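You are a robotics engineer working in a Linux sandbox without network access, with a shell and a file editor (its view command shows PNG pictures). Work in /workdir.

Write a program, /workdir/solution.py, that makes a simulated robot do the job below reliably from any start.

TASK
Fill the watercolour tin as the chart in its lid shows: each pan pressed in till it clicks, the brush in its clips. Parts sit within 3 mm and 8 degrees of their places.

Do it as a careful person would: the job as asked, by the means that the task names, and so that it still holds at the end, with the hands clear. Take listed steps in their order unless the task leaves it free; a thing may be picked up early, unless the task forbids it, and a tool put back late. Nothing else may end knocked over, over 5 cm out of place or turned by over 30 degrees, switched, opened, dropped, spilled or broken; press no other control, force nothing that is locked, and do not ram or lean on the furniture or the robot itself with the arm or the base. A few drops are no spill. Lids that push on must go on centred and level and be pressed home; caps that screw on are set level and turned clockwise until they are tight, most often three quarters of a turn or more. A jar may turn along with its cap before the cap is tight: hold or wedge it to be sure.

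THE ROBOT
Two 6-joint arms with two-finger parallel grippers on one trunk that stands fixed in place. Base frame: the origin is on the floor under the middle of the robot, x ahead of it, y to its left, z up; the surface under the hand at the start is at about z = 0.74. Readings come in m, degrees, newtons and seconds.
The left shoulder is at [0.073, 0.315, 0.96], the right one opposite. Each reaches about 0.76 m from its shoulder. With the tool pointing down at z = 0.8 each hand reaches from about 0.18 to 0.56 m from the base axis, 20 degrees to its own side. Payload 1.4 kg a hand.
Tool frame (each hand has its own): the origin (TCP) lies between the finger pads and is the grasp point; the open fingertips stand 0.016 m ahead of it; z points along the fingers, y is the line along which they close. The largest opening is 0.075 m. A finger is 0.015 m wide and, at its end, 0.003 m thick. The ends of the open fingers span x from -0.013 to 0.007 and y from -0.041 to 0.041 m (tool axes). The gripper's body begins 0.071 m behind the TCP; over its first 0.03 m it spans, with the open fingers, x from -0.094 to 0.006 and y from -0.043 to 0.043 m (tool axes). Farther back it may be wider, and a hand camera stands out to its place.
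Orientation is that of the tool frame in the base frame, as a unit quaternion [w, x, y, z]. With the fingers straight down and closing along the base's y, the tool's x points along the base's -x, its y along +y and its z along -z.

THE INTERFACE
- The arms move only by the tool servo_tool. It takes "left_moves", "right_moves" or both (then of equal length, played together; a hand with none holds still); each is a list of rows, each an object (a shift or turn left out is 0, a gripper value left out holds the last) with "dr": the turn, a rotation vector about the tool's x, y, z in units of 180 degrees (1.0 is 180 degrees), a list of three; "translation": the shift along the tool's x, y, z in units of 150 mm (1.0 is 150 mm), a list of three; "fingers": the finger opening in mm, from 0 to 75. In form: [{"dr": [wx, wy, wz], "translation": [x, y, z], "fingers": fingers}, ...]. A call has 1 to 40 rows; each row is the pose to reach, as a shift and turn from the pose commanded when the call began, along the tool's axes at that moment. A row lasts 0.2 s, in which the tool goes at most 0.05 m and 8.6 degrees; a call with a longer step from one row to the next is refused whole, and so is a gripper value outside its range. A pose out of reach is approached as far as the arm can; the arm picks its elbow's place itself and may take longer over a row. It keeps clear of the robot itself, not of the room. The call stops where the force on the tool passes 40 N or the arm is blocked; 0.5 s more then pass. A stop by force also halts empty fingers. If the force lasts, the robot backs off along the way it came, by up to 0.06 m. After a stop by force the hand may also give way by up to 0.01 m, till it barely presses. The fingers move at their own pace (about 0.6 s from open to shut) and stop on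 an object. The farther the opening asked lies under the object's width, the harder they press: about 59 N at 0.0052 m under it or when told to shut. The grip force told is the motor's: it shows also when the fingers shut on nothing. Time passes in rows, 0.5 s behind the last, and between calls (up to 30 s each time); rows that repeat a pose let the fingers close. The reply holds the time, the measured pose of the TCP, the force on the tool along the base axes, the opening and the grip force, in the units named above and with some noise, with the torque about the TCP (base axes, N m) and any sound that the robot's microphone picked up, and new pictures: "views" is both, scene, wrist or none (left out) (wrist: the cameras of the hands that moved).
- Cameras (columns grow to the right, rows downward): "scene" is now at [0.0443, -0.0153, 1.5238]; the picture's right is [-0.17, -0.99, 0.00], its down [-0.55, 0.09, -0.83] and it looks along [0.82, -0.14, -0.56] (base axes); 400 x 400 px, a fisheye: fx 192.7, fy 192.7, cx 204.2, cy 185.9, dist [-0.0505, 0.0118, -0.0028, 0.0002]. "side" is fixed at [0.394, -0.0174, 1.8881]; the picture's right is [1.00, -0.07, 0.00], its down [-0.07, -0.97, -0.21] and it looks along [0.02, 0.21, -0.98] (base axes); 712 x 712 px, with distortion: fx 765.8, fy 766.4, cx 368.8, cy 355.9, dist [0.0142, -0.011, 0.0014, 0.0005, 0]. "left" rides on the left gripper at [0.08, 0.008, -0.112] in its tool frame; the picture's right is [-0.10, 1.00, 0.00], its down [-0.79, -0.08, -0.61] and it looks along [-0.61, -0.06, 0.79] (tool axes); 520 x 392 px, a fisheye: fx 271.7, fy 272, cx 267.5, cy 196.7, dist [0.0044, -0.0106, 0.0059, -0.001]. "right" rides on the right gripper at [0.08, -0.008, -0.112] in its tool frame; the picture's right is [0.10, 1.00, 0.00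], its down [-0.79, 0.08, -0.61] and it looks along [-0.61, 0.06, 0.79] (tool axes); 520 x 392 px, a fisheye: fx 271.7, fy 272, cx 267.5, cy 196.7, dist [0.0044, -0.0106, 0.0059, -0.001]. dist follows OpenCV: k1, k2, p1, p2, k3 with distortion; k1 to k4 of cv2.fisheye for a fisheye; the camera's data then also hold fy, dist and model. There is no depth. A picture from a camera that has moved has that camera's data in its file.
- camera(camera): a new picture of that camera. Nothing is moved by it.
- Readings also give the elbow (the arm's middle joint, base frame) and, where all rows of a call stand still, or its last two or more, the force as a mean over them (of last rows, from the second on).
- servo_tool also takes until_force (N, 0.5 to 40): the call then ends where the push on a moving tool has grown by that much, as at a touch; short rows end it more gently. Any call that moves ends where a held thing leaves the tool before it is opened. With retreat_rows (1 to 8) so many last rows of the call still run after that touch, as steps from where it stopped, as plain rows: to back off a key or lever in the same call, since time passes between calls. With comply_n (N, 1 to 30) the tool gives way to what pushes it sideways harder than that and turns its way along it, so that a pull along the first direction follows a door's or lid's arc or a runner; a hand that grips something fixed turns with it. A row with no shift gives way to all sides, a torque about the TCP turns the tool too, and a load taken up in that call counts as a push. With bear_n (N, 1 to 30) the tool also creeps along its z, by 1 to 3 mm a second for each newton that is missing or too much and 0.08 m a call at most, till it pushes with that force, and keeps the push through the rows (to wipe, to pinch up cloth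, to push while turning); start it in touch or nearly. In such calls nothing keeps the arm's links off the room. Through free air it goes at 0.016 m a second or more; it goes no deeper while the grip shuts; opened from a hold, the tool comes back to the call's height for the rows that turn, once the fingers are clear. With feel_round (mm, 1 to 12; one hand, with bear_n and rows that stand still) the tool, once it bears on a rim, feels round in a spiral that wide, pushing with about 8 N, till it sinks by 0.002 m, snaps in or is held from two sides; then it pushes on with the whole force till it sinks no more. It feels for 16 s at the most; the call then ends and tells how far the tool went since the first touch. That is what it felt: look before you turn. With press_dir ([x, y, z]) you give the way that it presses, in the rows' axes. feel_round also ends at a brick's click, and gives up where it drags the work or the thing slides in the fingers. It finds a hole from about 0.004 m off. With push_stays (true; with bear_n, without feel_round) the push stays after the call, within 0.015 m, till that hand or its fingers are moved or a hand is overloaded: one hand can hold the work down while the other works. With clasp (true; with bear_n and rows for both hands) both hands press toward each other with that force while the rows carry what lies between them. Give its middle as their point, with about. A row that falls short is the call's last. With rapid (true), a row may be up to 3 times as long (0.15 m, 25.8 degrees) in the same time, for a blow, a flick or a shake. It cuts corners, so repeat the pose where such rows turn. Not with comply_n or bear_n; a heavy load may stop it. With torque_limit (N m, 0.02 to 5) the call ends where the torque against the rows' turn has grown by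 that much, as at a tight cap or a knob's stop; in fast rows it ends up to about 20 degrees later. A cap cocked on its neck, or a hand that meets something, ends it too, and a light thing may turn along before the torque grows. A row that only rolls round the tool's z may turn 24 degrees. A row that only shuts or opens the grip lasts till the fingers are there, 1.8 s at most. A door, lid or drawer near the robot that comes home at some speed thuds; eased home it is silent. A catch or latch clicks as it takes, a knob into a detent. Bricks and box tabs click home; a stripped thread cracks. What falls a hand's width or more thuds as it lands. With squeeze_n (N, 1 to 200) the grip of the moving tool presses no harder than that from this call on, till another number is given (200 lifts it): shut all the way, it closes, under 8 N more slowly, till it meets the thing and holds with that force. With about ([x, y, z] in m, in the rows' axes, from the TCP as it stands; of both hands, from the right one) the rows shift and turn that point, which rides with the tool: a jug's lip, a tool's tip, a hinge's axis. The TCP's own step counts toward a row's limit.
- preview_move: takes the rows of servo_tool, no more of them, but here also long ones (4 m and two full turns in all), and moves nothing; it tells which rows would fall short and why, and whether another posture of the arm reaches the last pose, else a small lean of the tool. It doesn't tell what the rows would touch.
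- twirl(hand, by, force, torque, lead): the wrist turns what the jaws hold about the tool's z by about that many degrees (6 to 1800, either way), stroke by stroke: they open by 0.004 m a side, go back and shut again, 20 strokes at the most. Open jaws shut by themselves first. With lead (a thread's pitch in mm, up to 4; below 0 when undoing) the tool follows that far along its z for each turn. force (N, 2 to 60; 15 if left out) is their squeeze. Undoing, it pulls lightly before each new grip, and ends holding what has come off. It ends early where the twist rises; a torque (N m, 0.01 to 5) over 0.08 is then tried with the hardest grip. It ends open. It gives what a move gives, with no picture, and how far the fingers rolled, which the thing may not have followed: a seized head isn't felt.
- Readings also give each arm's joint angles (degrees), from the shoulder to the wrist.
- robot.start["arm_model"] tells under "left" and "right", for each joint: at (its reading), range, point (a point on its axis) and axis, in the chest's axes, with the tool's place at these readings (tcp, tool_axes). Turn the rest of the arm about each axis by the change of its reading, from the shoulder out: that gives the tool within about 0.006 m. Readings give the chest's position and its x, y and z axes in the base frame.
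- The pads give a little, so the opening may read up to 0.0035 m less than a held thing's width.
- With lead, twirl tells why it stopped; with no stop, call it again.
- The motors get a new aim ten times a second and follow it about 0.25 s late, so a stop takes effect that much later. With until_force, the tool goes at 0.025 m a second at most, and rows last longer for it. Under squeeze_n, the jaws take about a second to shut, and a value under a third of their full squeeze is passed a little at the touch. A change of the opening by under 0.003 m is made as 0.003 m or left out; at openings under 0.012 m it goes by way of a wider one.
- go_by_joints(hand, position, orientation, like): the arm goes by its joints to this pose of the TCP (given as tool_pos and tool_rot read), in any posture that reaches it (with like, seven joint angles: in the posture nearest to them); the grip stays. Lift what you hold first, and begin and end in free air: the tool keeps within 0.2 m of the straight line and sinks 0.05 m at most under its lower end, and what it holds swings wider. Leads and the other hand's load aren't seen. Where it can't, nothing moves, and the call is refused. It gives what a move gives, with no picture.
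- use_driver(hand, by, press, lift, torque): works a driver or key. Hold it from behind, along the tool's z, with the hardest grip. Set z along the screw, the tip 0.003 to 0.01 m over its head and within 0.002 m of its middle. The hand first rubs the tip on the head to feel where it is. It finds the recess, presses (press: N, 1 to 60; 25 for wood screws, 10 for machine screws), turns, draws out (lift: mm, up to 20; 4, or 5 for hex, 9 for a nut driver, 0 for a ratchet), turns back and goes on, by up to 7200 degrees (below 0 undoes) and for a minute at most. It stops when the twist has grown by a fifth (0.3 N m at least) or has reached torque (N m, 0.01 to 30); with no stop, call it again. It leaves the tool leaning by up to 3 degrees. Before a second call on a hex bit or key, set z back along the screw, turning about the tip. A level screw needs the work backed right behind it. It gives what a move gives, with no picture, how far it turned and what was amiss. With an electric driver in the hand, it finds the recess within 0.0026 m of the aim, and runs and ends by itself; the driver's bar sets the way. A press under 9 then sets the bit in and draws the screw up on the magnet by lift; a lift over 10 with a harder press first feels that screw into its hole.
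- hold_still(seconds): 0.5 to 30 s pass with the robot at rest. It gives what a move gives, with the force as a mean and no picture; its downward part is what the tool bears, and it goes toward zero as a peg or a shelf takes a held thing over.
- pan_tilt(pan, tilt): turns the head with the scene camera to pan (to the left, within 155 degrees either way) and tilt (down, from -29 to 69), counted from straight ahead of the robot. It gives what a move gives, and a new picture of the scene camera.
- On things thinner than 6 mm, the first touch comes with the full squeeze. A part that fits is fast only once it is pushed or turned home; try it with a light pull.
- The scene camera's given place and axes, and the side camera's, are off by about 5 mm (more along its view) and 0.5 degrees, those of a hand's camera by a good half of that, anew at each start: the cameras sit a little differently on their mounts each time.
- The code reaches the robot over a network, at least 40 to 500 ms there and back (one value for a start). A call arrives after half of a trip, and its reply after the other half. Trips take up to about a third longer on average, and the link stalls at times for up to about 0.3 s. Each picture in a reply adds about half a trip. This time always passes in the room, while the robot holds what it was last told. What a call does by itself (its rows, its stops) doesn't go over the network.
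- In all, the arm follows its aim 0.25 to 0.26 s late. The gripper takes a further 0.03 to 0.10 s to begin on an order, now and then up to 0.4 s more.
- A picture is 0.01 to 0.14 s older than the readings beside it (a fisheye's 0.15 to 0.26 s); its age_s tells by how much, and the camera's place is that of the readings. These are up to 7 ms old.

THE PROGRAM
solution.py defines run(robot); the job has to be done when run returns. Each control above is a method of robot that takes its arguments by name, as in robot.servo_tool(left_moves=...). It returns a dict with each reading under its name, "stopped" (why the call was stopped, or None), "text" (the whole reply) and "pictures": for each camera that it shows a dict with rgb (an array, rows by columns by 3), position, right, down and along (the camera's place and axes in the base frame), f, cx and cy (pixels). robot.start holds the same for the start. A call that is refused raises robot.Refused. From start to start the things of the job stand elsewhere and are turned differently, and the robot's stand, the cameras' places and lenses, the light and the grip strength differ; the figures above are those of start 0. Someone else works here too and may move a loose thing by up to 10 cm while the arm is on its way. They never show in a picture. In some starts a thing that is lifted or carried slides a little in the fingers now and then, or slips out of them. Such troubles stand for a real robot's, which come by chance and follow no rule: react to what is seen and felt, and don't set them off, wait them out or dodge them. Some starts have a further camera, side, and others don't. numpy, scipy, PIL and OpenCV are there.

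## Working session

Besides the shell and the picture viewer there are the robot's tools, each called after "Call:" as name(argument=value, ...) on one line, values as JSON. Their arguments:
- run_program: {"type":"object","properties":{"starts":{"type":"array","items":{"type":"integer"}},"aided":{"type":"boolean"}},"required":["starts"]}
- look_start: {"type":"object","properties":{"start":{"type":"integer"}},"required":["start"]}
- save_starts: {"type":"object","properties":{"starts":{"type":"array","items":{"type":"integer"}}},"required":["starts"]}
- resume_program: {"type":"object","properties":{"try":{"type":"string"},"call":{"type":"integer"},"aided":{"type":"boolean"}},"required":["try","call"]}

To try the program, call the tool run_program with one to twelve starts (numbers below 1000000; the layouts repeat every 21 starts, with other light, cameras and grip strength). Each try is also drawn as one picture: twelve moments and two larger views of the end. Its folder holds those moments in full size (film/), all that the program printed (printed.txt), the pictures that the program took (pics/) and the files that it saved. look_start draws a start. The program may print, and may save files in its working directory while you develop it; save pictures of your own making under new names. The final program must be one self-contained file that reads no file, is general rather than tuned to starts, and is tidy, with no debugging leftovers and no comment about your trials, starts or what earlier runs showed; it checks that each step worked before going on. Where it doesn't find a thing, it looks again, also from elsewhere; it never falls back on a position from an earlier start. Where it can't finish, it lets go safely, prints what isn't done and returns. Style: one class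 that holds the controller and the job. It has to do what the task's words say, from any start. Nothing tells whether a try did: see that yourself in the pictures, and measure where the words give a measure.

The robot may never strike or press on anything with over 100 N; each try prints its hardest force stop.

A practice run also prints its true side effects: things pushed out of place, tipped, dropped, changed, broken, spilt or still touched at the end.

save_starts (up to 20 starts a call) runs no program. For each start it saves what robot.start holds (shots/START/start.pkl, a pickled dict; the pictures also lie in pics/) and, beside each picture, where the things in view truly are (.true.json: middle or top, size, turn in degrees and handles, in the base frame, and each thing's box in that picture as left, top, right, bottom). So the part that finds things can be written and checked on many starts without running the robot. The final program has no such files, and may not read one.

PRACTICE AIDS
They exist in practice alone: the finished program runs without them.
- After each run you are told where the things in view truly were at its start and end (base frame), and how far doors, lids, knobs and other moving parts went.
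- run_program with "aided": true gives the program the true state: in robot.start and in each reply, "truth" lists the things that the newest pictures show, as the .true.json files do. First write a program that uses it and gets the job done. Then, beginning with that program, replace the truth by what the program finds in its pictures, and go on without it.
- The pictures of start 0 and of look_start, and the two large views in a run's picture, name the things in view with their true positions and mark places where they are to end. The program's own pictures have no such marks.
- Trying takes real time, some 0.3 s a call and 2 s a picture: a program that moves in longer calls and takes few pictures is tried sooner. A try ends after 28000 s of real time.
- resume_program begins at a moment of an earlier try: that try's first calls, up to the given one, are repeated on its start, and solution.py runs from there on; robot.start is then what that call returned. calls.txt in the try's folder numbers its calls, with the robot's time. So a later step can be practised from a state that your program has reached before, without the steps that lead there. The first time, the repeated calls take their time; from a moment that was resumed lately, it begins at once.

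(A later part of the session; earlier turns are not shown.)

```bash
cd /workdir; sed -n 1,520p dev/p4.py
```

```text
from p3 import *


# ---------------------------------------------------------------- the job

BRUSH_SLOT = 8
GOALS = np.concatenate([WELLS, [CLIPS]])
PAN_TURNS, BRUSH_TURNS = spin(2, [0, np.pi]), spin(0, [0.0])
PAN_GRASPS = pinches((0, 90), np.arange(-30, 56, 5), 0.001)
DEEP_GRASPS = pinches((0, 90, 180, 270), np.arange(-70, 71, 7), -0.001)
# Grasps that are not square to the thing (turns about the tool's x and z), and what speaks against each.
SKEWS = np.array([(s * a, s * b, 3 + (a + b) / 5) for a, b in ((12, 0), (0, 12), (0, 24), (24, 0)) for s in (-1, 1)])
BRUSH_GRASPS = pinches((0, 180), np.arange(-15, 41, 5), -0.002)
PAN_POKES = pokes((0, 90), np.arange(-20, 31, 5), 0.006)
# Ways of setting a pan down (turns about its x and y), and what speaks against each.
POSTURES = np.array([(0, 0, 0), (90, 0, 14), (-90, 0, 14), (0, 90, 10), (0, -90, 10)]
                    + [(s * a * k, s * a * (1 - k), a / 15) for a in (20, 35) for s in (-1, 1) for k in (0, 1)])
TIN_PARTS = ([(shift((0, s * 0.0445, 0.0065)), np.array([0.103, 0.0015, 0.0065])) for s in (-1, 1)]
             + [(shift((s * 0.1015, 0, 0.0065)), np.array([0.0015, 0.046, 0.0065])) for s in (-1, 1)]
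             + [(shift((0, WELL_Y, 0.0045)), np.array([0.089, 0.0175, 0.0045]))])
HAND_BODY = hand_balls(0.04)[hand_balls(0.04)[:, 2] < -0.06]
SIGHT_LINE = np.linspace((0.075, 0, -0.105, 0.012), (0.012, 0, -0.003, 0.012), 8)
ROBOT_BODY = [(shift((0, 0, 0.5)), np.array([0.155, 1, 0.355])), (shift((0, 0, 1)), np.array([0.11, 1, 1]))]
# What is estimated: for each arm six joint offsets and a twist of its base, then the lid's angle, then the tin's x, y and heading.
ARM_STATE, LID_STATE = {"left": slice(0, 12), "right": slice(12, 24)}, 24
ARM_UNITS = np.array([DEG] * 9 + [0.001] * 3)
ARM_MEAN = ARM_UNITS * (0, 0.3, 0.3, 0, 0, 0, 0, -0.45, 0, 0, 0, 1.5)
ARM_SPREAD = ARM_UNITS * (0.55, 0.4, 0.5, 1.8, 1.6, 1.8, 0.3, 0.3, 0.05, 12, 8, 1.5)
ARM_NOISE = np.diag([0.2 * DEG] * 3 + [0.0006] * 3 + [0.1 * DEG]) ** 2


def tin_pose(state):
    return shift(state[..., -3:] * (1, 1, 0) + TABLE * UP) @ spin(2, state[..., -1])


def nearest_turn(pose, turns, other):
    """Of the poses in which a thing looks the same, the one turned most like the other."""
    options = pose @ turns
    return options[(options[:, :3, :3] * other[:3, :3]).sum((1, 2)).argmax()]


def certainty(costs):
    """By how much the best paint explains a colour better than the next one."""
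    return np.diff(np.sort(costs), axis=-1)[..., 0]


def new_pan(pose):
    return SimpleNamespace(half=PAN, turns=PAN_TURNS, pose=pose, sightings=[], past=np.zeros(WHITE), tries=0, flat=False)


def beside(sighting, point):
    """How far the line of sight to a sighting passes by a point."""
    return norm(np.cross(point - place(sighting.pose), unit(place(sighting.pose) - place(sighting.view.pose))))


def squared(grasps):
    """Grasps as they are once the shut fingers have turned the thing square to them and centred it."""
    closing = grasps[:, :3, 1]
    axis = np.sign(closing) * (np.abs(closing) == np.abs(closing).max(1, keepdims=True))
    angle = np.arccos(np.minimum((closing * axis).sum(1, keepdims=True), 1))
    grasps = twist(np.hstack([angle * unit(np.cross(closing, axis)), 0 * axis])) @ grasps
    return frame(grasps[:, :3, :3], place(grasps) * (axis == 0))


def width(thing, grasp):
    return round(2 * thing.half @ np.abs(grasp[:3, 1]), 3)


class Job:
    """Moves the arms, keeps track of the things on the table and fills the tin."""

    def __init__(self, robot):
        self.robot, self.reply = robot, robot.start
        self.base = {hand: shift(np.add(robot.start["chest position"], at)) for hand, at in SHOULDER.items()}
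        self.mount, self.aim, self.drag = dict(CAMERA_MOUNT), {}, {hand: np.zeros(6) for hand in SHOULDER}
        self.state = np.r_[ARM_MEAN, ARM_MEAN, 0, 0, 0, 0]
        self.doubt = np.diag(np.r_[ARM_SPREAD, ARM_SPREAD, 0.1 * DEG, 1, 1, 1]) ** 2
        self.hand, self.load, self.slot, self.pressed, self.failed = None, None, None, None, False
        self.edge, self.cabinet, self.chart = WORK_AREA[1, 0], -1.0, np.zeros((len(WELLS), WHITE))
        self.pans, self.brush, self.rests, self.lookouts, self.misses = [], None, [], [], []
        self.seated, self.clicked = set(), set()
        self.tries, self.pokes = np.zeros(len(GOALS), int), np.zeros(len(GOALS), int)

    # ------------------------------------------------------------ where the arms are

    @property
    def tin(self):
        return tin_pose(self.state)

    @property
    def boxes(self):
        return tin_boxes(self.tin, self.state[LID_STATE])

    def joints(self, hand):
        """The joint angles, sharpened by the tool's position and corrected for the joints' play."""
        q = (np.delete(self.reply[hand + "_joint angles"], 2) - JOINT_ZERO) * JOINT_SIGN[hand] * DEG
        slopes = jacobian(self.base[hand], q)
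        off = self.reply[hand + "_tool_pos"] - place(forward(self.base[hand], q))
        q += slopes.T @ np.linalg.solve(slopes @ slopes.T + np.eye(3) / 16, off)
        return q - PLAY * np.clip((self.aim.get(hand, q) - q) / DEAD_BAND, -1, 1)

    def tool(self, hand, q=None, state=None):
        """Where the tool truly is at joint angles q."""
        x = (self.state if state is None else state)[..., ARM_STATE[hand]]
        q = (self.joints(hand) if q is None else q) + x[..., :6]
        return forward(self.base[hand] @ twist(x[..., 6:]), stretched(q, -shortfall(q, x[..., 9:])))

    def reach(self, hand, poses):
        """The joint angles that truly bring the tool to the poses."""
        x = self.state[ARM_STATE[hand]]
        q = plain = backward(self.base[hand] @ twist(x[6:]), poses)
        for _ in range(4):
            q = stretched(plain, shortfall(q, x[9:]))
        return q - x[:6]

    def learn(self, residuals, noise, gate=np.inf):
        """Improve the estimate of the arms and the tin by one Kalman step, unless the residuals are implausible."""
        r = residuals(self.state + 1e-6 * np.eye(len(self.state) + 1, len(self.state), -1))
        slopes = (r[1:] - r[0]).T / 1e-6
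        weight = np.linalg.inv(slopes @ self.doubt @ slopes.T + noise)
        if r[0] @ weight @ r[0] > gate:
            return False
        gain = self.doubt @ slopes.T @ weight
        self.state = self.state - gain @ r[0]
        self.doubt = self.doubt - gain @ slopes @ self.doubt
        self.doubt = (self.doubt + self.doubt.T) / 2
        return True

    # ------------------------------------------------------------ moving

    def anchor(self, hand):
        """Command the pose that the hand has, so that its aim is known."""
        self.aim[hand] = self.joints(hand)
        pose = forward(self.base[hand], self.aim[hand])
        self.reply = self.robot.go_by_joints(
            hand=hand, position=place(pose).tolist(), like=list(self.reply[hand + "_joint angles"]),
            orientation=np.roll(Rotation.from_matrix(pose[:3, :3]).as_quat(), 1).tolist())

    def play(self, aims, fingers=None, views="none"):
        """Send the working arm through a list of aims for its joints, in rows as short as need be."""
        hand, path = self.hand, [self.aim[self.hand]]
        for aim in np.clip(aims, JOINT_LOW, JOINT_HIGH):
            poses = forward(self.base[hand], np.linspace(path[-1], aim, 9))
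            steps = untwist(inverse(poses[:-1]) @ poses[1:])
            count = int(8 * max(norm(steps[:, 3:]).max() / 0.044, norm(steps[:, :3]).max() / (7.7 * DEG))) + 1
            path += list(np.linspace(path[-1], aim, count + 1)[1:])
        while len(path) > 1:
            part, path = np.array(path[:41]), path[40:]
            poses = forward(self.base[hand], part)
            rows = [{"dr": (x[:3] / np.pi).tolist(), "translation": (x[3:] / 0.15).tolist()}
                    for x in untwist(inverse(poses[0]) @ poses[1:])]
            if fingers is not None:
                rows[0]["fingers"] = float(min(1000 * fingers, 75))
            self.reply = self.robot.servo_tool(**{hand + "_moves": rows}, views=views)
            self.aim[hand] = part[-1]
            self.listen()
            if self.reply["stopped"] or "out of reach" in self.reply["text"]:
                del self.aim[hand]
                self.aim[hand] = self.joints(hand)
                raise RuntimeError(self.reply["stopped"] or "the arm fell short of its pose")

    def listen(self):
        """A click means that the pan being pressed has gone home, a pop that one near the hand has sprung loose."""
        heard = str(self.reply.get("heard"))
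        if self.pressed and ("snap" in heard or "click" in heard):
            self.explain_pop()
            self.seat(self.pressed)
        if "pop" in heard:
            for slot in self.seated - {BRUSH_SLOT}:
                if norm(place(self.tin @ WELLS[slot]) - place(self.tool(self.hand))) < 0.042:
                    self.unseat(slot)

    def grip(self, opening):
        self.play([self.aim[self.hand]], opening)

    def lifted(self, q):
        """The joint angles raised till the hand and its load clear everything on and around the table."""
        balls = hand_balls(0.05)
        lowest = (apply(self.tool(self.hand, q), balls[:, :3])[:, 2] - balls[:, 3]).min()
        return rise(q, max(SAFE_HEIGHT + (0.012 if self.load else 0) - lowest, 0))

    def follow(self, path, fingers=None):
        """Move through joint angles, each joint's aim leading it by as much as it lags."""
        q = self.joints(self.hand)
        lead, aims = self.aim[self.hand] - q, []
        for before, after in zip([q] + path, path):
            lead = np.where(np.abs(after - before) > 0.2 * DEG, np.choose(after > before, usual_lag(after)), lead)
            aims.append(after + lead)
        self.play(aims + aims[-1:], fingers)

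    def climb(self, q):
        """The way from joint angles straight up to a safe height."""
        return list(np.linspace(q, self.lifted(q), 5))

    def travel(self, q, fingers=None):
        """Go up, across and straight down to joint angles; the fingers move only once the hand is up."""
        up, down = self.climb(self.joints(self.hand)), self.climb(q)[::-1]
        across = [self.lifted(between) for between in np.linspace(up[-1], down[0], 6)[1:-1]]
        if np.abs(up[-1] - up[0]).max() > DEG:
            self.follow(up[1:])
        self.follow((across if np.abs(up[-1] - down[0]).max() > 3 * DEG else []) + down, fingers)

    def use(self, hand):
        """Make this the working hand, after putting the other one out of the way."""
        if self.hand not in (hand, None):
            self.travel(np.array([42 if self.hand == "left" else -42, 5, 12, -17, 0, 0]) * DEG)
        if hand not in (self.hand, None):
            self.anchor(hand)
        self.hand = hand

    def lead(self, q, forwards, share=1.0):
        """How far the aims must lead the joints to turn them one way, or a share of that."""
        lag = usual_lag(q)
        return lag.mean(0) + share * (np.choose(forwards, lag) + self.drag[self.hand] * (forwards == (RUN_UP > 0)) - lag.mean(0))

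    def holding(self):
        """The aims, eased so that no joint is about to slip."""
        q = self.joints(self.hand)
        return np.clip(self.aim[self.hand], q + self.lead(q, False, 0.55), q + self.lead(q, True, 0.55))

    def settle(self, goal):
        """Move the joints finely. Those of the wrist stick and slip, so they always end with the same short run."""
        q = self.joints(self.hand)
        moving, start = np.abs(goal - q) > FINEST_STEP, goal - RUN_UP
        first, last = start > q, np.where(RUN_UP, RUN_UP > 0, goal > q)
        there, end = start + self.lead(q, first), goal + self.lead(q, last)
        count = min(3 + int(np.abs(start - q)[moving].max(initial=0) / (0.5 * DEG)), 12)
        aims = [*np.linspace(q + self.lead(q, first, 0.7), there, count), there,
                *np.linspace(start + self.lead(q, last), end, 5), end, end, goal + self.lead(q, last, 0.55)]
        self.play(np.where(moving, aims, self.holding()))
        missed = np.clip(goal - self.joints(self.hand), -0.4 * DEG, 0.4 * DEG)
        self.drag[self.hand] += 0.25 * moving * (RUN_UP != 0) * (missed - 0.3 * self.drag[self.hand])

    def sunk(self, q, held, level):
        """The joint angles with the shoulder alone turned till a frame that rides with the tool is at a level."""
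        q = q.copy()
        for _ in range(2):
            heights = (self.tool(self.hand, q + np.outer((0, 1e-4), np.eye(6)[1])) @ held)[:, 2, 3]
            q[1] += (level - heights[0]) * 1e-4 / (heights[1] - heights[0])
        return q

    def line_up(self, target, held, hover, slack):
        """Hover over the target so that a frame that rides with the tool is centred on it after sinking 4 mm.

        The swing and the elbow cannot be set finely, so the other joints make up for their small errors.
        """
        hand, fine = self.hand, [1, 3, 4, 5]
        gate = shift((hover - 0.004) * UP) @ target
        ideal = self.reach(hand, gate @ inverse(held))
        if leeway(ideal) < -DEG:
            raise RuntimeError("the place has gone out of reach")

        def errors(q):
            poses = self.tool(hand, q) @ held
            return np.concatenate([place(poses) - place(gate), untwist(poses @ inverse(gate))[..., 2:3]], -1)

        for attempt in range(8):
            if self.slot in self.seated:
                return
            q = self.joints(hand)
            miss = errors(self.sunk(q, held, gate[2, 3]))
            if norm(miss * (1, 1, 0, 0.03)) < slack * (1 + attempt / 8) and abs(errors(q)[2] - 0.0045) < 0.0015 + slack:
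                return
            goal = np.where(np.abs(ideal - q) > DEG * np.array([0.45, 0, 1.8 / np.cos(q[2] - 14 * DEG), 0, 0, 0]), ideal, q)
            for _ in range(3):
                near = errors(goal + np.vstack([np.zeros(6), 1e-5 * np.eye(6)[fine]]))
                goal[fine] -= np.linalg.solve((near[1:] - near[0]).T / 1e-5, near[0])
            self.settle(self.sunk(goal, held, gate[2, 3] + 0.0045))

    def sink(self, target, held):
        """Lower a frame that rides with the tool to the target's level, by the shoulder alone."""
        shoulder = np.arange(6) == 1
        for attempt in range(5):
            q, aim = self.joints(self.hand), self.aim[self.hand]
            way = self.sunk(q, held, target[2, 3] + 0.0005) - q
            if way[1] < (0.17 if attempt else 0.08) * DEG or self.slot in self.seated:
                return
            start, end = aim if attempt else q + self.lead(q, True, 0.7), q + way + self.lead(q, True)
            aims = np.linspace(start, np.maximum(end, start + 0.17 * DEG), 3 + min(int(way[1] / (0.1 * DEG)), 10))
            self.play(np.where(shoulder, [*aims, aims[-1]], self.holding()))

    def press(self, forces):
        """Press straight down, harder and harder till the pan clicks, and ease off."""
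        rest, q = self.aim[self.hand], self.joints(self.hand)
        push = -jacobian(self.base[self.hand], q)[2] / STIFFNESS
        most = ((10.3 * DEG - (rest - q) * np.sign(push)) / (np.abs(push) + 1e-9)).min()
        for force in np.unique(np.minimum(forces, most)):
            if self.slot not in self.seated:
                self.play(np.linspace(self.aim[self.hand], rest + force * push, 5)[[1, 2, 3, 4, 4]])
        self.play(np.linspace(self.aim[self.hand], self.joints(self.hand), 7)[1:])

    # ------------------------------------------------------------ looking

    def view(self):
        """A picture from the working hand, with the hand and its load masked."""
        hand = self.hand
        self.play([self.aim[hand]], views="wrist")
        view = make_view(self.reply["pictures"][hand], self.tool(hand) @ self.mount[hand])
        view.gap = self.reply[hand + "_finger_gap"]
        cover_hand(view, self.mount[hand], view.gap)
        classify(view)
        if self.load:
            self.check_load()
            self.track_load(view)
        return view

    def head_view(self):
        self.reply = self.robot.pan_tilt(pan=0, tilt=62)
        picture = self.reply["pictures"]["scene"]
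        axes = Rotation.from_matrix(np.array([picture["right"], picture["down"], picture["along"]]).T)
        view = make_view(picture, frame(axes.as_matrix(), picture["position"]))
        classify(view)
        return view

    def look_at(self, point, roll=0.0, lean=0):
        """A view of a point from a safe height, the hand leaning outwards and rolling only as far as it must."""
        point = np.array([point[0], point[1], TABLE + 0.01])
        away = point - place(self.base[self.hand])
        rolls, leans = grid([np.clip(roll / DEG, -105, 105), 0, 50, -50, 100, -100], np.arange(lean, 66, 3)).T * DEG
        poses = (shift(point) @ spin(2, np.arctan2(away[1], away[0])) @ spin(1, -leans) @ spin(2, rolls)
                 @ DOWN @ shift(np.outer(-0.14 / np.cos(leans), UP)))
        q = self.reach(self.hand, poses)
        fine = (leeway(q) > 6 * DEG) & (clearance(poses, hand_balls(0.075), ROBOT_BODY).min(1) > 0.02)
        if not fine.any():
            raise RuntimeError("there is no way to look at that place")
        lid, half = self.boxes[1]
        blocked = hidden(point, place(poses @ self.mount[self.hand]), [(lid, half + 0.008)])
        best = np.where(fine, leans + 0.2 * np.abs(rolls - roll) + blocked, np.inf).argmin()
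        self.travel(self.lifted(q[best]), None if self.load else 0.075)
        return self.view()

    def find_mount(self):
        """Measure where the working hand's camera sits, from its view of the fingers against the table."""
        side, best = 1 if self.hand == "left" else -1, 0.5
        for spot in ((0.36, 0.36 * side), (0.36, 0.22 * side), (0.42, 0.42 * side)):
            views = [self.look_at(spot, lean=10)]
            self.play([self.aim[self.hand]] * 4, 0.02)
            mount, share = fit_mount(views + [self.view()], CAMERA_MOUNT[self.hand])
            if share > best:
                self.mount[self.hand], best = mount, share
            if share > 0.75:
                return

    def loosen_tin(self, distance, pose=None):
        """Allow for the tin having moved about this far, or having gone to a new pose."""
        self.doubt[-4:, -4:] += np.diag([min(3 * distance, 0.03) * self.tries.any(), distance, distance, 10 * distance]) ** 2
        if pose is not None:
            self.state[-3:] = pose[0, 3], pose[1, 3], np.arctan2(pose[1, 0], pose[0, 0])

    def see_tin(self, view, search=False):
        """The tin's pose as the view has it, or None. What the view shows also calibrates the arm and reads the chart."""
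        fit = track_tin(view, self.tin, self.state[LID_STATE])
        if search or (fit.shown > 110 and not fit.good):
            fits = [fit] + [track_tin(view, guess, self.state[LID_STATE]) for guess in search_tin(view, self.edge)]
            fit = max(fits, key=lambda fit: fit.count * fit.sure)
        if not fit.good or (search and not fit.sure):
            return None
        hand, q, seen = self.hand, self.joints(self.hand), inverse(view.pose) @ fit.pose
        noise = 4 * np.linalg.inv(fit.stiffness) + ARM_NOISE

        def residuals(state):
            off = untwist(inverse(self.tool(hand, q, state) @ self.mount[hand] @ seen) @ tin_pose(state))
            return np.concatenate([off, state[..., LID_STATE, None] - fit.lid], -1)

        if not self.learn(residuals, noise, 27):
            if not fit.sure or not (search or fit.count > 90 or self.in_tin(place(self.tool(hand))[None])[0]):
                return None
            self.loosen_tin(0.03, fit.pose)
            if not self.learn(residuals, noise, 50):
                self.doubt[ARM_STATE[hand], ARM_STATE[hand]] += np.diag(0.2 * ARM_SPREAD) ** 2
                return None
        view.pose = self.tool(hand) @ self.mount[hand]
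        tin = self.tin @ twist(-ARM_NOISE[:6] @ np.linalg.solve(noise, residuals(self.state)))
        if unit(place(view.pose) - place(tin @ CARD)) @ (tin @ CARD)[:3, 2] > 0.3 and not self.tries.any():
            self.chart += paint_costs(view, tin @ SQUARES)
        return tin

    def find_tin(self):
        """Look for the tin around its last place, then wherever the head sees something like it."""
        for choice, roll in ((None, 0), (0, 60), (None, -60), (1, 0), (2, 0), (0, 0), (None, 90), (None, -90)):
            if choice is not None:
                self.use_head(choice)
            if self.see_tin(self.look_at(place(self.tin), roll * DEG), True) is not None:
                return
        raise RuntimeError("the tin is not to be found")

    def use_head(self, choice=0):
        """Get the hands out of the way and look for the tin and the table's far edge with the head."""
        hand = self.hand
        self.use(None)
        view = self.head_view()
        self.edge = far_edge(view)
        self.cabinet = cabinet_end(view, self.edge)
        self.loosen_tin(0.03, search_tin(view, self.edge)[choice])
        self.use(hand)

    def on_table(self, points):
        return (points[:, 0] > self.edge - 0.42) & (points[:, 0] < self.edge) & (np.abs(points[:, 1]) < 0.6)

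    def in_tin(self, points):
        return (np.abs(apply(inverse(self.tin), points)[:, :2]) < (0.104, 0.047)).all(1)

    def masked(self, view, inside):
        """A copy of the view for finding things inside the tin or beside it, with the rest of the tin masked."""
        view, (tray, lid) = copy(view), self.boxes
        view.free, view.ground, view.sought, view.wells = view.free.copy(), WOOD, range(WOOD), []
        cover_boxes(view, [lid] + (self.seated_boxes() if inside else [tray]))
        if inside:
            empty = [slot for slot in range(len(WELLS)) if slot not in self.seated]
            view.ground, view.sought = WHITE, [self.colours()[slot] for slot in empty if self.tries[slot]]
            view.wells = shift(0.001 * UP) @ self.tin @ WELLS[empty]
        return view

    def seated_boxes(self):
        return [(self.tin @ GOALS[slot], BRUSH if slot == BRUSH_SLOT else PAN) for slot in self.seated]

    def take_stock(self, view, around=None):
        """Note the pans and the brush that the view shows, or just those around a point, and forget what has gone."""
        def wanted(points):
            return self.on_table(points) & (True if around is None else norm(points - around) < 0.13)

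        self.see_tin(view)
        table, tray = self.masked(view, False), self.masked(view, True)
        fit = find_brush(tray, wanted) if BRUSH_SLOT not in self.seated else None
        if fit:
            self.note_brush(fit.pose, norm(place(fit.pose) - place(view.pose)))
        brush = [(self.brush.pose, BRUSH)] if self.brush else []
        cover_boxes(table, brush)
        cover_boxes(tray, brush + [(self.tin @ pose, half) for pose, half in TIN_PARTS[:4]])
        sightings = find_pans(table, lambda points: wanted(points) & ~self.in_tin(points))
        sightings += find_pans(tray, lambda points: wanted(points) & self.in_tin(points))
        unseen = [pan for pan in self.pans if pan is not self.load]
        for sighting in sightings:
            same = [pan for pan in unseen if beside(sighting, place(pan.pose)) < 0.011
                    and norm(place(pan.pose) - place(sighting.pose)) < 0.025]
            if not same:
                same = [new_pan(sighting.pose)]
                self.pans += same
            unseen = [pan for pan in unseen if pan is not same[0]]
            self.note(same[0], sighting)
        for pan in unseen:
            if wanted(place(pan.pose)[None])[0] and norm(place(pan.pose) - place(view.pose)) < 0.31:
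                twin = any(norm(place(pan.pose) - place(other.pose)) < 0.014 for other in self.pans if other is not pan)
                if twin or not self.measure(pan, view):
                    self.forget(pan)

    def note_brush(self, pose, distance):
        """Keep the closest sighting of the brush, and where the rests are if it lies on them."""
        if not self.brush or distance < self.brush.distance or norm(place(pose) - place(self.brush.pose)) > 0.02:
            self.brush = SimpleNamespace(half=BRUSH, turns=BRUSH_TURNS, pose=pose, distance=distance, tries=0)
            if not self.tries[BRUSH_SLOT] and pose[2, 3] > TABLE + 0.016:
                self.rests = [(pose @ shift((x, 0, -0.01)), np.array([0.004, 0.009, 0.01])) for x in (-0.033, 0.033)]

    def note(self, pan, sighting):
        """Add a sighting to what is known of a pan, which rests at one of a few levels."""
        if pan.flat and resting(sighting.pose)[2] > DEG:
            sighting = judge_pans(sighting.view, refit_pan(sighting.view, resting(sighting.pose)[0])[None])[0]
        pan.sightings = pan.sightings[-6:] + [sighting]
        pose, sightings = fuse(pan.sightings)
        pan.pose, pan.colour = nearest_turn(pose, PAN_TURNS, pan.pose), pan.past + sum(s.colour for s in sightings)
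        eye = place(sighting.view.pose)
        line = unit(place(sightings[-1].pose) - eye)
        point = eye + line * (line @ (place(pose) - eye))
        bottom, tilted = underside(frame(pose[:3, :3], point)), resting(pose)[2] > DEG
        if self.in_tin(point[None])[0]:
            on_others = any(norm(place(other) - point) < 0.022 for other, _ in self.seated_boxes())
            level = np.clip(bottom, 0.005 if tilted else 0.006, 0.017 if on_others else 0.006 if tilted else 0.008)
        else:
            level = min(0, BOARD, key=lambda level: abs(level - bottom) + pan.flat * level)
        pan.pose[:3, 3] = point + (0.7 if tilted else 0.9) * line * (level - bottom) / line[2]
        for slot in set(range(len(WELLS))) - self.seated:
            if self.in_well(pan, slot):
                well = nearest_turn(self.tin @ WELLS[slot], PAN_TURNS, pan.pose)
                limit = np.array([0, 0, 5 * DEG, 0.0015, 0.0015, 0])
                pan.pose = shift(0.002 * UP) @ well @ twist(np.clip(untwist(inverse(well) @ pan.pose), -limit, limit))

    def forget(self, thing):
        self.pans = [pan for pan in self.pans if pan is not thing]
        if thing is self.brush:
            self.brush = None

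    def measure(self, thing, view, confirmed=False):
        """Bring a thing's pose up to date from a close view, unless that is blocked. Tells whether it is still there."""
        at = place(thing.pose)
        inside = self.in_tin(at[None])[0]
        view = self.masked(view, inside)
        if in_sight(view, project(view, apply(thing.pose, CORNERS * thing.half * 0.7))).mean() < 0.5:
            return True
        if thing is self.brush:
            fit = refit_brush(view, thing.pose)
            if fit.sides > 25:
                thing.pose = fit.pose
            return fit.sides > 12
        starts = [thing.pose]
        if thing.sightings and not inside and not thing.flat:
            line = at - place(thing.sightings[-1].view.pose)
            starts = [shift(line * (level - underside(thing.pose)) / line[2]) @ thing.pose for level in (0, BOARD)]
        sightings = [judge_pans(view, refit_pan(view, start, lift=0.0003)[None])[0] for start in starts]
        if confirmed or certainty(thing.colour) > 2.5:
            sightings = [s for s in sightings if s.straight > 0.35 and s.misfit < 0.45]
        else:
            sightings = [s for s in sightings if is_pan(s)]
        sightings += find_pans(view, lambda points: norm(points - at) < 0.02)
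        sightings = [s for s in sightings if beside(s, at) < 0.012 and s.colour[thing.colour.argmin()] < 5]
        if not sightings:
            return False
        costs = [s.cost + 0.3 * (turn_between(s.pose, thing.pose) > 15 * DEG)
                 for s in judge_pans(view, np.array([s.pose for s in sightings]))]
        sighting = sightings[np.argmin(costs)]
        sighting.colour *= 0.4
        self.note(thing, sighting)
        return True

    def lose(self, thing, near, why):
        """Give up what is known of a thing, so that it is looked for anew."""
        self.forget(thing)
        self.plan_search(near)
        raise RuntimeError(why)

    def check_load(self):
```

```bash
cd /workdir; sed -n 520,1003p dev/p4.py
```

```text
    def check_load(self):
        """Make sure that the fingers still hold their load; if it has turned in them, it needs another grasp."""
        load, gap = self.load, self.reply[self.hand + "_finger_gap"]
        if gap < 0.004:
            self.load = None
            self.misses.append(load.tool)
            self.lose(load, place(self.tool(self.hand)), "the fingers do not hold the thing")
        load.precise &= abs(gap + 0.0015 - width(load, inverse(load.held))) < 0.0035

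    def track_load(self, view):
        """See how the load sits in the fingers, and mask it."""
        load, tool = self.load, self.tool(self.hand)
        guess, across = tool @ load.grasped, np.abs(load.grasped[1, :3]) > 0.7
        spread = np.r_[np.where(across, 0.03 if load is self.brush else 0.01, 0.004), np.where(across, 0.0004, 0.0012)]
        if load is self.brush:
            fit = track_brush(view, guess, spread * (0.01, 0.7, 1, 3, 1, 0.7))
            if fit.sides > 9:
                load.held = inverse(tool) @ fit.pose
        elif unit(place(view.pose) - place(guess)) @ guess[:3, 2] > 0.25:
            fit = track_paint(view, guess, load.colour.argmin(), spread)
            if fit.count > 7:
                load.held = inverse(tool) @ fit.pose
        cover(view, apply(inverse(view.pose) @ tool @ load.held, CORNERS * (load.half + 0.002)), 1)

    # ------------------------------------------------------------ planning

    def obstacles(self, but):
        """Everything that the hand must not touch on its way to a thing, as boxes."""
        room = [(shift((0.5, 0, TABLE - 0.103)), np.array([1, 1, 0.1])),
                (shift((self.edge + 0.195, self.cabinet + 1, 0)), np.array([0.2, 1, CABINET_TOP]))]
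        tin = [(self.tin @ pose, half) for pose, half in TIN_PARTS] + self.boxes[1:]
        loose = [(thing.pose, thing.half) for thing in self.pans + [self.brush] if thing and thing is not but]
        return ROBOT_BODY + room + tin + self.seated_boxes() + self.rests + loose

    def rate(self, hand, thing, poses, grasps, extra=0.0, pressing=False):
        """The cost of each grasp (last axis) at each pose of a thing: the lower, the more room and the better the view."""
        tools = poses[..., None, :, :] @ grasps
        q = self.reach(hand, tools)
        slant = np.arccos(np.clip(tools[..., 2, :3] @ (0.55, 0, -0.835), -1, 1)) / DEG
        cost = extra + 3 * np.exp(-np.abs(leeway(q)) / (5 * DEG)) + 3 * np.exp((JOINT_LOW[2] - q[..., 2]) / (10 * DEG))
        lowest = tools[..., 2, 3] + (tools[..., 2, :3] @ HAND_BODY[:, :3].T - HAND_BODY[:, 3]).min(-1)
        fine = (leeway(q) > 3 * DEG) & (lowest > TABLE + 0.003) & (np.abs(tools[..., 2, 1]) < 0.45)
        cost = np.where(fine, cost + (np.maximum(slant - 35, 0) / 20) ** 2 + 8 * tools[..., 2, 1] ** 2, np.inf)
        cost[cost > np.sort(cost, None)[:300][-1]] = np.inf
        boxes, lid = self.obstacles(thing), self.boxes[1:]
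        widths = np.array([width(thing, grasp) for grasp in grasps])
        for size in np.unique(widths):
            these = np.isfinite(cost) & (widths == size)
            balls = hand_balls(size + 0.012)
            path = self.tool(hand, rise(q[these][:, None], np.array([0, 0.012, 0.03, 0.055, 0.085, 0.12])))
            room = clearance(path, balls, boxes).min(1)
            fingers, body = room[:, balls[:, 2] > -0.06].min(1), room[:, balls[:, 2] <= -0.06].min(1)
            body = np.minimum(body, clearance(path, balls, lid).min((1, 2)))
            cost[these] += np.where((fingers > -0.001) & (body > 0.001),
                                    3 * np.exp(-fingers / 0.002) + 8 * np.exp(-body / 0.005), np.inf)
            if pressing:
                shut = clearance(shift(-0.003 * UP) @ path[:, 0], hand_balls(size - 0.002), self.seated_boxes())
                cost[these] += np.exp(-shut.min(1) / 0.0015)
        these = np.isfinite(cost)
        above = self.tool(hand, rise(q[these][:, None], np.array([0.008, 0.03])))
        cost[these] += 2.5 * (clearance(above, SIGHT_LINE, lid).min(2) < 0).sum(1)
        if pressing:
            lead = -18 * jacobian(self.base[hand], q[these])[:, 2] / STIFFNESS
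            free = clearance(forward(self.base[hand], q[these] + lead), hand_balls(0.03), ROBOT_BODY).min(1) > 0
            cost[these] += np.where(free, norm(lead[:, 3:] / (6 * DEG)) ** 2 + (lead[:, 1] / (7 * DEG)) ** 4, np.inf)
        return cost

    def handy(self, thing):
        """Whether a thing lies so plainly that it can be gripped precisely enough to go straight to its slot."""
        return thing is self.brush or (thing.pose[2, 2] > np.cos(DEG) and not self.in_tin(place(thing.pose)[None])[0])

    def grasps(self, thing, plain, skewed=False):
        """The grasps for a thing, in its own frame, and what speaks against each."""
        if thing is self.brush:
            grasps, extra = BRUSH_GRASPS, np.zeros(len(BRUSH_GRASPS))
        elif plain or self.in_tin(place(thing.pose)[None])[0] and thing.pose[2, 2] > 0.9:
            grasps, extra = PAN_GRASPS, 3 * np.abs(PAN_GRASPS[:, 0, 1])
        else:
            axis = np.abs(thing.pose[2, :3]).argmax()
            up, across = np.eye(3)[axis] * np.sign(thing.pose[2, axis]), np.eye(3)[axis - 1]
            grasps = frame(np.stack([across, np.cross(up, across), up], 1)) @ DEEP_GRASPS
            extra = np.zeros(len(grasps))
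        if skewed:
            turns, skews = frame(grasps[:, :3, :3]), spin(0, SKEWS[:, :1] * DEG) @ spin(2, SKEWS[:, 1:2] * DEG)
            return (turns @ skews @ inverse(turns) @ grasps).reshape(-1, 4, 4), (extra + SKEWS[:, 2:]).ravel()
        return grasps, extra

    def stops(self, thing, goal):
        """Poses on the free table where a thing can be set down, and the cost of taking it from each to its goal."""
        spots = grid(self.edge - np.array([0.33, 0.295]), np.arange(-0.3, 0.31, 0.05), [TABLE + thing.half[2]])
        room = clearance(shift(spots + 0.02 * UP), np.zeros((1, 4)), self.obstacles(thing)[4:])[:, 0]
        stops = (shift(spots[room > thing.half.max() + 0.02])[:, None] @ spin(2, np.arange(0, 360, 30) * DEG)).reshape(-1, 4, 4)
        grasps, extra = self.grasps(thing, True)
        onward = np.full(len(stops), 30.0)
        for hand in self.base:
            put = self.rate(hand, thing, goal @ thing.turns, grasps, extra, True).min(0)
            best = np.argsort(put)[:2]
            onward = np.minimum(onward, self.rate(hand, thing, stops[:, None] @ thing.turns, grasps[best], put[best]).min((1, 2)))
        return stops, onward

    def offers(self, thing):
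        """For each hand the grasps of a thing where it lies, with their costs; skewed ones only if there is need."""
        offers = []
        for skewed in (False, True):
            grasps, extra = self.grasps(thing, self.handy(thing), skewed)
            poses = thing.pose @ thing.turns
            for miss in self.misses:
                off = untwist(inverse(miss) @ poses[:, None] @ grasps)
                extra = extra + 4 * np.exp(-(norm(off[..., :3]) / (20 * DEG)) ** 2 - (norm(off[..., 3:]) / 0.03) ** 2)
            for hand in self.base:
                take = self.rate(hand, thing, poses, grasps, extra + 0.3 * (hand != self.hand))
                offers.append((hand, thing.turns[take.argmin(0)] @ grasps, take.min(0), self.handy(thing) and not skewed))
            if min(take.min() for _, _, take, _ in offers) < 8:
                break
        return offers

    def plan(self, thing):
        """The best hand, grasp and pose to set the thing at: in its slot, or on the table to be taken anew from there.

        If the thing is in the hand already, only the pose is left to choose.
        """
        goal, plans = shift(0.003 * UP) @ self.tin @ GOALS[self.slot], []
        offers = [(self.hand, inverse(thing.held)[None], np.zeros(1), thing.precise)] if self.load else self.offers(thing)

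        def consider(hand, grasps, poses, cost, **details):
            *where, which = np.unravel_index(cost.argmin(), cost.shape)
            plans.append(SimpleNamespace(cost=cost.min(), hand=hand, grasp=grasps[which], pose=poses[tuple(where)], **details))

        for hand, grasps, take, precise in offers:
            poses = goal @ thing.turns
            cost = self.rate(hand, thing, poses, squared(grasps), take + 60 * (not precise), True)
            consider(hand, grasps, poses, cost, final=True, precise=precise)
        if min(plan.cost for plan in plans) > 8:
            stops, onward = self.stops(thing, goal)
            postures = POSTURES[:1 if thing is self.brush else None]
            leans = spin(0, postures[:, 0] * DEG) @ spin(1, postures[:, 1] * DEG)
            leans[:, 2, 3] = np.abs(leans[:, 2, :3]) @ thing.half - thing.half[2] + 0.0015
            poses = stops[:, None, None] @ leans[:, None] @ thing.turns
            for hand, grasps, take, precise in offers if len(stops) else []:
                best = np.argsort(take)[:16]
                extra = 4 + onward[:, None, None, None] + postures[:, 2, None, None] + take[best]
                cost = self.rate(hand, thing, poses, squared(grasps[best]), extra)
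                consider(hand, grasps[best], poses, cost, final=False, precise=precise)
        plan = min(plans, key=lambda plan: plan.cost)
        if not np.isfinite(plan.cost):
            raise RuntimeError("there is no way to take the thing to its place")
        return plan

    def colours(self):
        """The paint that the chart shows for each well."""
        return linear_sum_assignment(self.chart)[1]

    def assign(self):
        """The loose thing for each slot that is still empty, as far as it is known."""
        colours = list(self.colours())
        left = [paint for paint in range(WHITE) if paint not in [colours[slot] for slot in self.seated - {BRUSH_SLOT}]]
        costs = np.array([pan.colour - pan.colour.min() for pan in self.pans]).reshape(-1, WHITE)
        merits = np.array([3 + 0.2 * min(certainty(pan.colour), 25) - 0.2 * pan.tries for pan in self.pans])
        gains = merits[:, None] - costs[:, left] + 0.1 * np.isin(left, colours)
        pairs = [(i, left[k]) for i, k in zip(*linear_sum_assignment(np.maximum(gains, 0), True)) if gains[i, k] > 0]
        known = [paint for i, paint in pairs if certainty(costs[i]) > 2.5]
        no_doubt = not self.lookouts or all(paint in known or paint in colours for paint in left)
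        things = {colours.index(paint): self.pans[i] for i, paint in pairs if paint in colours and (paint in known or no_doubt)}
        if self.brush and BRUSH_SLOT not in self.seated:
            things[BRUSH_SLOT] = self.brush
        return things

    # ------------------------------------------------------------ the steps of the job

    def prepare(self):
        """Calibrate the cameras and the arms on the tin, read its chart and look over the table."""
        for hand in self.base:
            side = 1 if hand == "left" else -1
            reference = backward(self.base[hand], shift((0.44, 0.3 * side, 0.79)) @ DOWN)
            self.learn(lambda state: place(self.tool(hand, reference, state)) - (0.44, 0.3 * side, 0.792), 0.0025 ** 2 * np.eye(3))
            self.use(hand)
            self.find_mount()
        self.use_head()
        for hand in reversed(self.base):
            self.use(hand)
            self.find_tin()
            for roll, lean, along in ((75, 0, 0.04), (0, 28, 0), (-75, 0, -0.04)):
                self.see_tin(self.look_at(place(self.tin @ shift((along, 0, 0))), roll * DEG, lean))
            for x, y in ((0.1, 0.13), (0.24, 0.13), (0.24, 0.29), (0.1, 0.29)):
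                self.take_stock(self.look_at((self.edge - x, y if hand == "left" else -y)))
        for roll, along in grid((-100, -50, 0, 50, 100), (-0.05, 0.05)):
            if np.sort(self.chart, 1)[:, 1].min() > 7:
                break
            self.use("left" if self.tin[1, 3] > 0 else "right")
            self.see_tin(self.look_at(place(self.tin @ shift((along, 0.03, 0))), roll * DEG))
        self.plan_search(place(self.tin))

    def plan_search(self, near):
        """List the places to look at for a missing thing, the nearest first."""
        places = grid(self.edge - np.array([0.08, 0.21, 0.34]), np.arange(-0.4, 0.41, 0.16), (0, 80, -80))
        self.lookouts = sorted(places, key=lambda at: norm(at[:2] - near[:2]) + 0.15 * (at[2] != 0))

    def inspect(self, thing):
        """Look at a thing again, from where it would be taken. Gives the thing for the slot, or None if that is full."""
        hand, grasps, take, _ = min(self.offers(thing), key=lambda offer: offer[2].min())
        roll = self.reach(hand, thing.pose @ grasps[take.argmin()])[5]
        if not np.isfinite(take.min()):
            hand, roll = "left" if thing.pose[1, 3] > 0 else "right", (self.tries[self.slot] % 3 - 1) * 70 * DEG
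        self.use(hand)
        view = self.look_at(place(thing.pose), roll)
        if thing is self.brush and self.tries[BRUSH_SLOT] > 1 and self.in_clips(view):
            return self.seat(thing)
        self.take_stock(view, place(thing.pose))
        found = self.assign().get(self.slot)
        if not found or norm(place(found.pose) - place(thing.pose)) > 0.05:
            raise RuntimeError("the thing is not where it was, or has another colour")
        return found

    def handle(self, thing):
        """Do with the thing for the present slot what its state calls for."""
        thing.tries += 1
        if thing is not self.brush and self.in_well(thing, self.slot):
            if self.pokes[self.slot] < 1 + (self.slot in self.clicked):
                return self.poke(thing)
            if self.slot in self.clicked:
                return self.seat(thing)
        thing = self.inspect(thing)
        if thing:
            self.fetch(thing)

    def approach(self, thing, plan):
        """Bring the open fingers down around a thing, measuring it on the way. Tells whether the plan has held good."""
        self.use(plan.hand)
        planned, held = thing.pose, inverse(plan.grasp)
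        self.travel(rise(self.reach(self.hand, planned @ plan.grasp), 0.035), width(thing, plan.grasp) + 0.012)
        above = np.abs(planned[2, :3]) @ thing.half + planned[2, 3] - apply(planned @ plan.grasp, [0.016 * UP])[0, 2]
        for hover, slack, confirmed in ((min(above, 0.018) + 0.006, 0.002, False), (0.004, 0.001, True)):
            if not self.measure(thing, self.view(), confirmed):
                self.lose(thing, place(planned), "the thing is not where it was")
            change = untwist(inverse(planned) @ thing.pose)
            if norm(change[:3]) > 12 * DEG or norm(change[3:]) > 0.012 or leeway(self.reach(self.hand, thing.pose @ plan.grasp)) < 0:
                return False
            self.line_up(thing.pose, held, hover, slack)
        for attempt in range(2):
            if attempt:
                self.line_up(thing.pose, held, 0.004, 0.001)
            self.sink(thing.pose, held)
            height = (self.tool(self.hand) @ held)[2, 3] - thing.pose[2, 3]
            thing.precise = plan.precise and self.handy(thing) and -0.002 < height < 0.003
            if -0.002 < height < 0.003:
                break
        if height > 0.005:
            self.misses.append(thing.pose @ plan.grasp)
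        return height <= 0.005

    def fetch(self, thing):
        """Take a thing into the fingers."""
        for _ in range(3):
            plan = self.plan(thing)
            if self.approach(thing, plan):
                break
        else:
            raise RuntimeError("the thing lies otherwise than it seemed")
        thing.tool = self.tool(self.hand)
        self.pressed = thing if thing is not self.brush and self.in_well(thing, self.slot) else None
        self.grip(0)
        thing.held = thing.grasped = inverse(squared((inverse(thing.pose) @ thing.tool)[None])[0])
        self.load, self.pressed, thing.attempts, thing.flat, self.pokes[self.slot] = thing, None, 0, False, 0
        if self.slot in self.seated:
            return self.let_go()
        self.check_load()
        if not (self.in_tin(place(thing.pose)[None])[0] and self.lifts_tin()):
            return self.explain_pop()
        if thing is not self.brush and norm(place(thing.pose) - place(self.tin @ WELLS[self.slot])) < WELL_PITCH / 2:
            self.seat(thing)
        self.let_go()

    def lifts_tin(self):
        """Pull lightly at the load. If it is fast and the tin comes along, set both down again."""
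        q, tool = self.joints(self.hand), self.tool(self.hand)
        self.follow(list(rise(q, np.linspace(0.003, 0.015, 5))))
        view, well = self.view(), shift(apply(inverse(self.tin), [place(tool)])[0])
        lift = untwist(inverse(self.tin) @ self.tool(self.hand) @ inverse(tool) @ self.tin)
        tip = well @ spin(1, -lift[5] * np.sign(well[0, 3]) / (0.103 + abs(well[0, 3]))) @ inverse(well)
        guesses = [self.tin, self.tin @ twist(lift), self.tin @ twist(lift) @ tip]
        fit = max((track_tin(view, guess, self.state[LID_STATE]) for guess in guesses), key=lambda fit: fit.score)
        if not fit.good or (fit.pose @ well)[2, 3] < (tool[2, 3] + self.tool(self.hand)[2, 3]) / 2:
            return False
        self.sink(tool, np.eye(4))
        self.loosen_tin(0.003)
        return True

    def deliver(self):
        """Carry the load to its slot and press it home, or set it down on the table for another grasp."""
        thing = self.load
        thing.attempts += 1
        thing.precise &= thing.attempts < 3
        plan = self.plan(thing)
        view = self.look_at(place(plan.pose), self.reach(self.hand, plan.pose @ plan.grasp)[5])
        self.loosen_tin(0.001)
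        if not plan.final:
            self.take_stock(view, place(plan.pose))
        elif self.see_tin(view) is None:
            self.find_tin()
        plan = self.plan(thing)
        self.travel(rise(self.reach(self.hand, plan.pose @ plan.grasp), 0.03))
        if plan.final:
            self.insert(thing, plan.pose)
        else:
            self.line_up(plan.pose, thing.held, 0.008, 0.003)
            self.sink(shift(-0.001 * UP) @ plan.pose, thing.held)
            thing.flat = True
        self.let_go()

    def insert(self, thing, pose):
        """Lower the load into its slot and press on it.

        If it catches on an edge, try a little nearer to the camera and a little farther, as distance is seen least well.
        """
        self.lower(thing, pose, ((0.016, 0.0015), (0.0085, 0.0008), (0.0085, 0.0007)))
        for offset in (-0.002, 0.002, None):
            self.check_load()
            self.press((6, 11) if thing is self.brush else (8, 14, 19))
            fingers_first = apply(inverse(thing.held), FINGERTIP)[:, 2].min() < -0.001
            if thing is self.brush or self.slot in self.seated or fingers_first or offset is None:
                return
            self.follow(list(rise(self.joints(self.hand), np.array([0.004, 0.008, 0.012]))))
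            self.lower(thing, pose, ((0.0085, 0.0008), (0.0085, 0.0007)), offset)

    def lower(self, thing, pose, hovers, offset=0.0):
        """Line the hand up over the slot, looking again at each height, and lower it."""
        self.pressed = None if thing is self.brush else thing
        for hover, slack in hovers:
            tin = self.see_tin(self.view())
            goal = nearest_turn((self.tin if tin is None else tin) @ GOALS[self.slot], thing.turns, pose)
            if norm(place(goal) - place(pose)) > 0.012:
                raise RuntimeError("the tin has moved")
            goal = shift(offset * unit(self.tool(self.hand)[:3, 0] * (1, 1, 0))) @ goal
            self.line_up(goal, thing.held, hover, slack)
        self.sink(goal, thing.held)

    def in_well(self, pan, slot):
        """Whether a pan lies in or on a well."""
        off = untwist(inverse(nearest_turn(self.tin @ WELLS[slot], PAN_TURNS, pan.pose)) @ pan.pose)
        return norm(off[3:5]) < 0.0065 and abs(off[5]) < 0.008 and norm(off[:2]) < 35 * DEG and abs(off[2]) < 12 * DEG

    def in_clips(self, view):
        """Whether the view shows the brush in its clips, centred and the right way round."""
        tin = self.see_tin(view)
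        if tin is None:
            return False
        fit = track_brush(view, tin @ CLIPS, (1e-5, 1e-5, 0.03, 0.01, 0.003, 0.0002))
        return fit.sides > 35 and fit.ends == 2 and np.abs(place(inverse(tin @ CLIPS) @ fit.pose)).max() < 0.0022

    def poke(self, pan):
        """Press a pan that lies in its well home with the fingertips."""
        self.pokes[self.slot] += 1
        poses = self.tin @ WELLS[self.slot] @ PAN_TURNS
        costs = np.array([self.rate(hand, pan, poses, PAN_POKES, 2.0 * (hand != self.hand), True) for hand in self.base])
        which, turn, tool = np.unravel_index(costs.argmin(), costs.shape)
        if not np.isfinite(costs.min()):
            raise RuntimeError("there is no way to press the pan home")
        self.use(list(self.base)[which])
        pan.held = inverse(PAN_POKES[tool])
        self.travel(rise(self.reach(self.hand, poses[turn] @ PAN_POKES[tool]), 0.03), 0.012)
        self.lower(pan, poses[turn], ((0.012, 0.002), (0.008, 0.0012)))
        self.press((8, 14, 19, 24))
        self.review(pan)

    def seat(self, thing):
        """Count the thing in the present slot as done. Work on a pan may have upset the brush, if that is in."""
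        if BRUSH_SLOT in self.seated:
            self.seated.remove(BRUSH_SLOT)
            self.note_brush(self.tin @ CLIPS, np.inf)
        self.seated.add(self.slot)
        self.clicked.add(self.slot)
        self.forget(thing)

    def unseat(self, slot):
        """Count a pan that had clicked home as loose again."""
        self.seated.remove(slot)
        self.pokes[slot] = 0
        pan = new_pan(self.tin @ WELLS[slot])
        pan.colour = pan.past = 8.0 * (np.arange(WHITE) != self.colours()[slot])
        self.pans.append(pan)

    def explain_pop(self):
        """The pan of the present slot has proved loose. If it had clicked before, the pop was not its neighbours'."""
        if self.slot in self.clicked - self.seated - {BRUSH_SLOT}:
            self.clicked.remove(self.slot)
            for slot in self.clicked - self.seated - {BRUSH_SLOT}:
                self.seated.add(slot)
                self.pans = [pan for pan in self.pans if not self.in_well(pan, slot)]

    def let_go(self):
        """Open the fingers and see how the load lies then."""
        thing, self.load = self.load, None
        thing.pose = resting(self.tool(self.hand) @ thing.held)[0]
        self.grip(self.reply[self.hand + "_finger_gap"] + 0.009)
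        self.review(thing)

    def review(self, thing):
        """Measure a thing anew after touching it, unless it has clicked home."""
        self.pressed = None
        if self.slot in self.seated:
            return
        self.plan_search(place(thing.pose))
        if thing is self.brush:
            thing.distance = np.inf
        else:
            thing.sightings, thing.past = [], np.minimum(thing.colour - thing.colour.min(), 8)
        view = self.look_at(place(thing.pose), self.joints(self.hand)[5])
        if thing is self.brush and self.in_clips(view):
            self.seat(thing)
        else:
            self.take_stock(view, place(thing.pose))

    def recover(self):
        """After a failed step: lift the hand, settle its aim and see whether it still has its load."""
        self.pressed = None
        if self.load and self.slot in self.seated:
            self.let_go()
        self.follow(self.climb(self.joints(self.hand)))
        self.anchor(self.hand)
        if self.load:
            self.check_load()

    def advance(self):
        """Do the next piece of work. Tells whether there was any."""
        empty = [slot for slot in range(len(GOALS)) if slot not in self.seated and self.tries[slot] < 16]
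        things = self.assign()
        ready = [slot for slot in empty if slot in things and (slot != BRUSH_SLOT or len(empty) == 1 or not self.lookouts)]

        def urgency(slot):
            at = place(things[slot].pose)
            far_side = at[1] * (1 if self.hand == "right" else -1) > 0
            return self.tries[slot] // 4, slot == BRUSH_SLOT, not self.in_tin(at[None])[0], slot != self.slot, far_side

        if self.load:
            self.deliver()
        elif ready:
            self.slot = min(ready, key=urgency)
            self.tries[self.slot] += 1
            self.plan_search(place(things[self.slot].pose))
            self.handle(things[self.slot])
        elif empty and self.lookouts:
            x, y, roll = self.lookouts.pop(0)
            if abs(y) > 0.1:
                self.use("left" if y > 0 else "right")
            self.take_stock(self.look_at((x, y), roll * DEG))
        else:
            return False
        return True

    def attempt(self, step, *arguments):
        """Take a step, first recovering if the last one failed. Gives its result, or True if it fails."""
        try:
            if self.failed and self.hand:
                self.recover()
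            self.failed = False
            return step(*arguments)
        except (RuntimeError, ValueError, self.robot.Refused) as trouble:
            print("A step failed:", trouble)
            self.failed = True
            return True

    def set_aside(self):
        """Put the load down on the table."""
        if self.load:
            self.load.attempts = 3
            self.deliver()

    def run(self):
        for _ in range(3):
            if not self.attempt(self.prepare):
                break
        for _ in range(0 if self.failed else 150):
            if not self.attempt(self.advance):
                break
        for step in (self.set_aside, lambda: self.use(None)):
            if self.attempt(step):
                self.attempt(step)
        names = [NAMES[paint] + " pan" for paint in self.colours()] + ["brush"]
        missing = [name for slot, name in enumerate(names) if slot not in self.seated]
        print("Not in place: " + ", ".join(missing) if missing else "The tin is filled.")


def run(robot):
    Job(robot).run()
```

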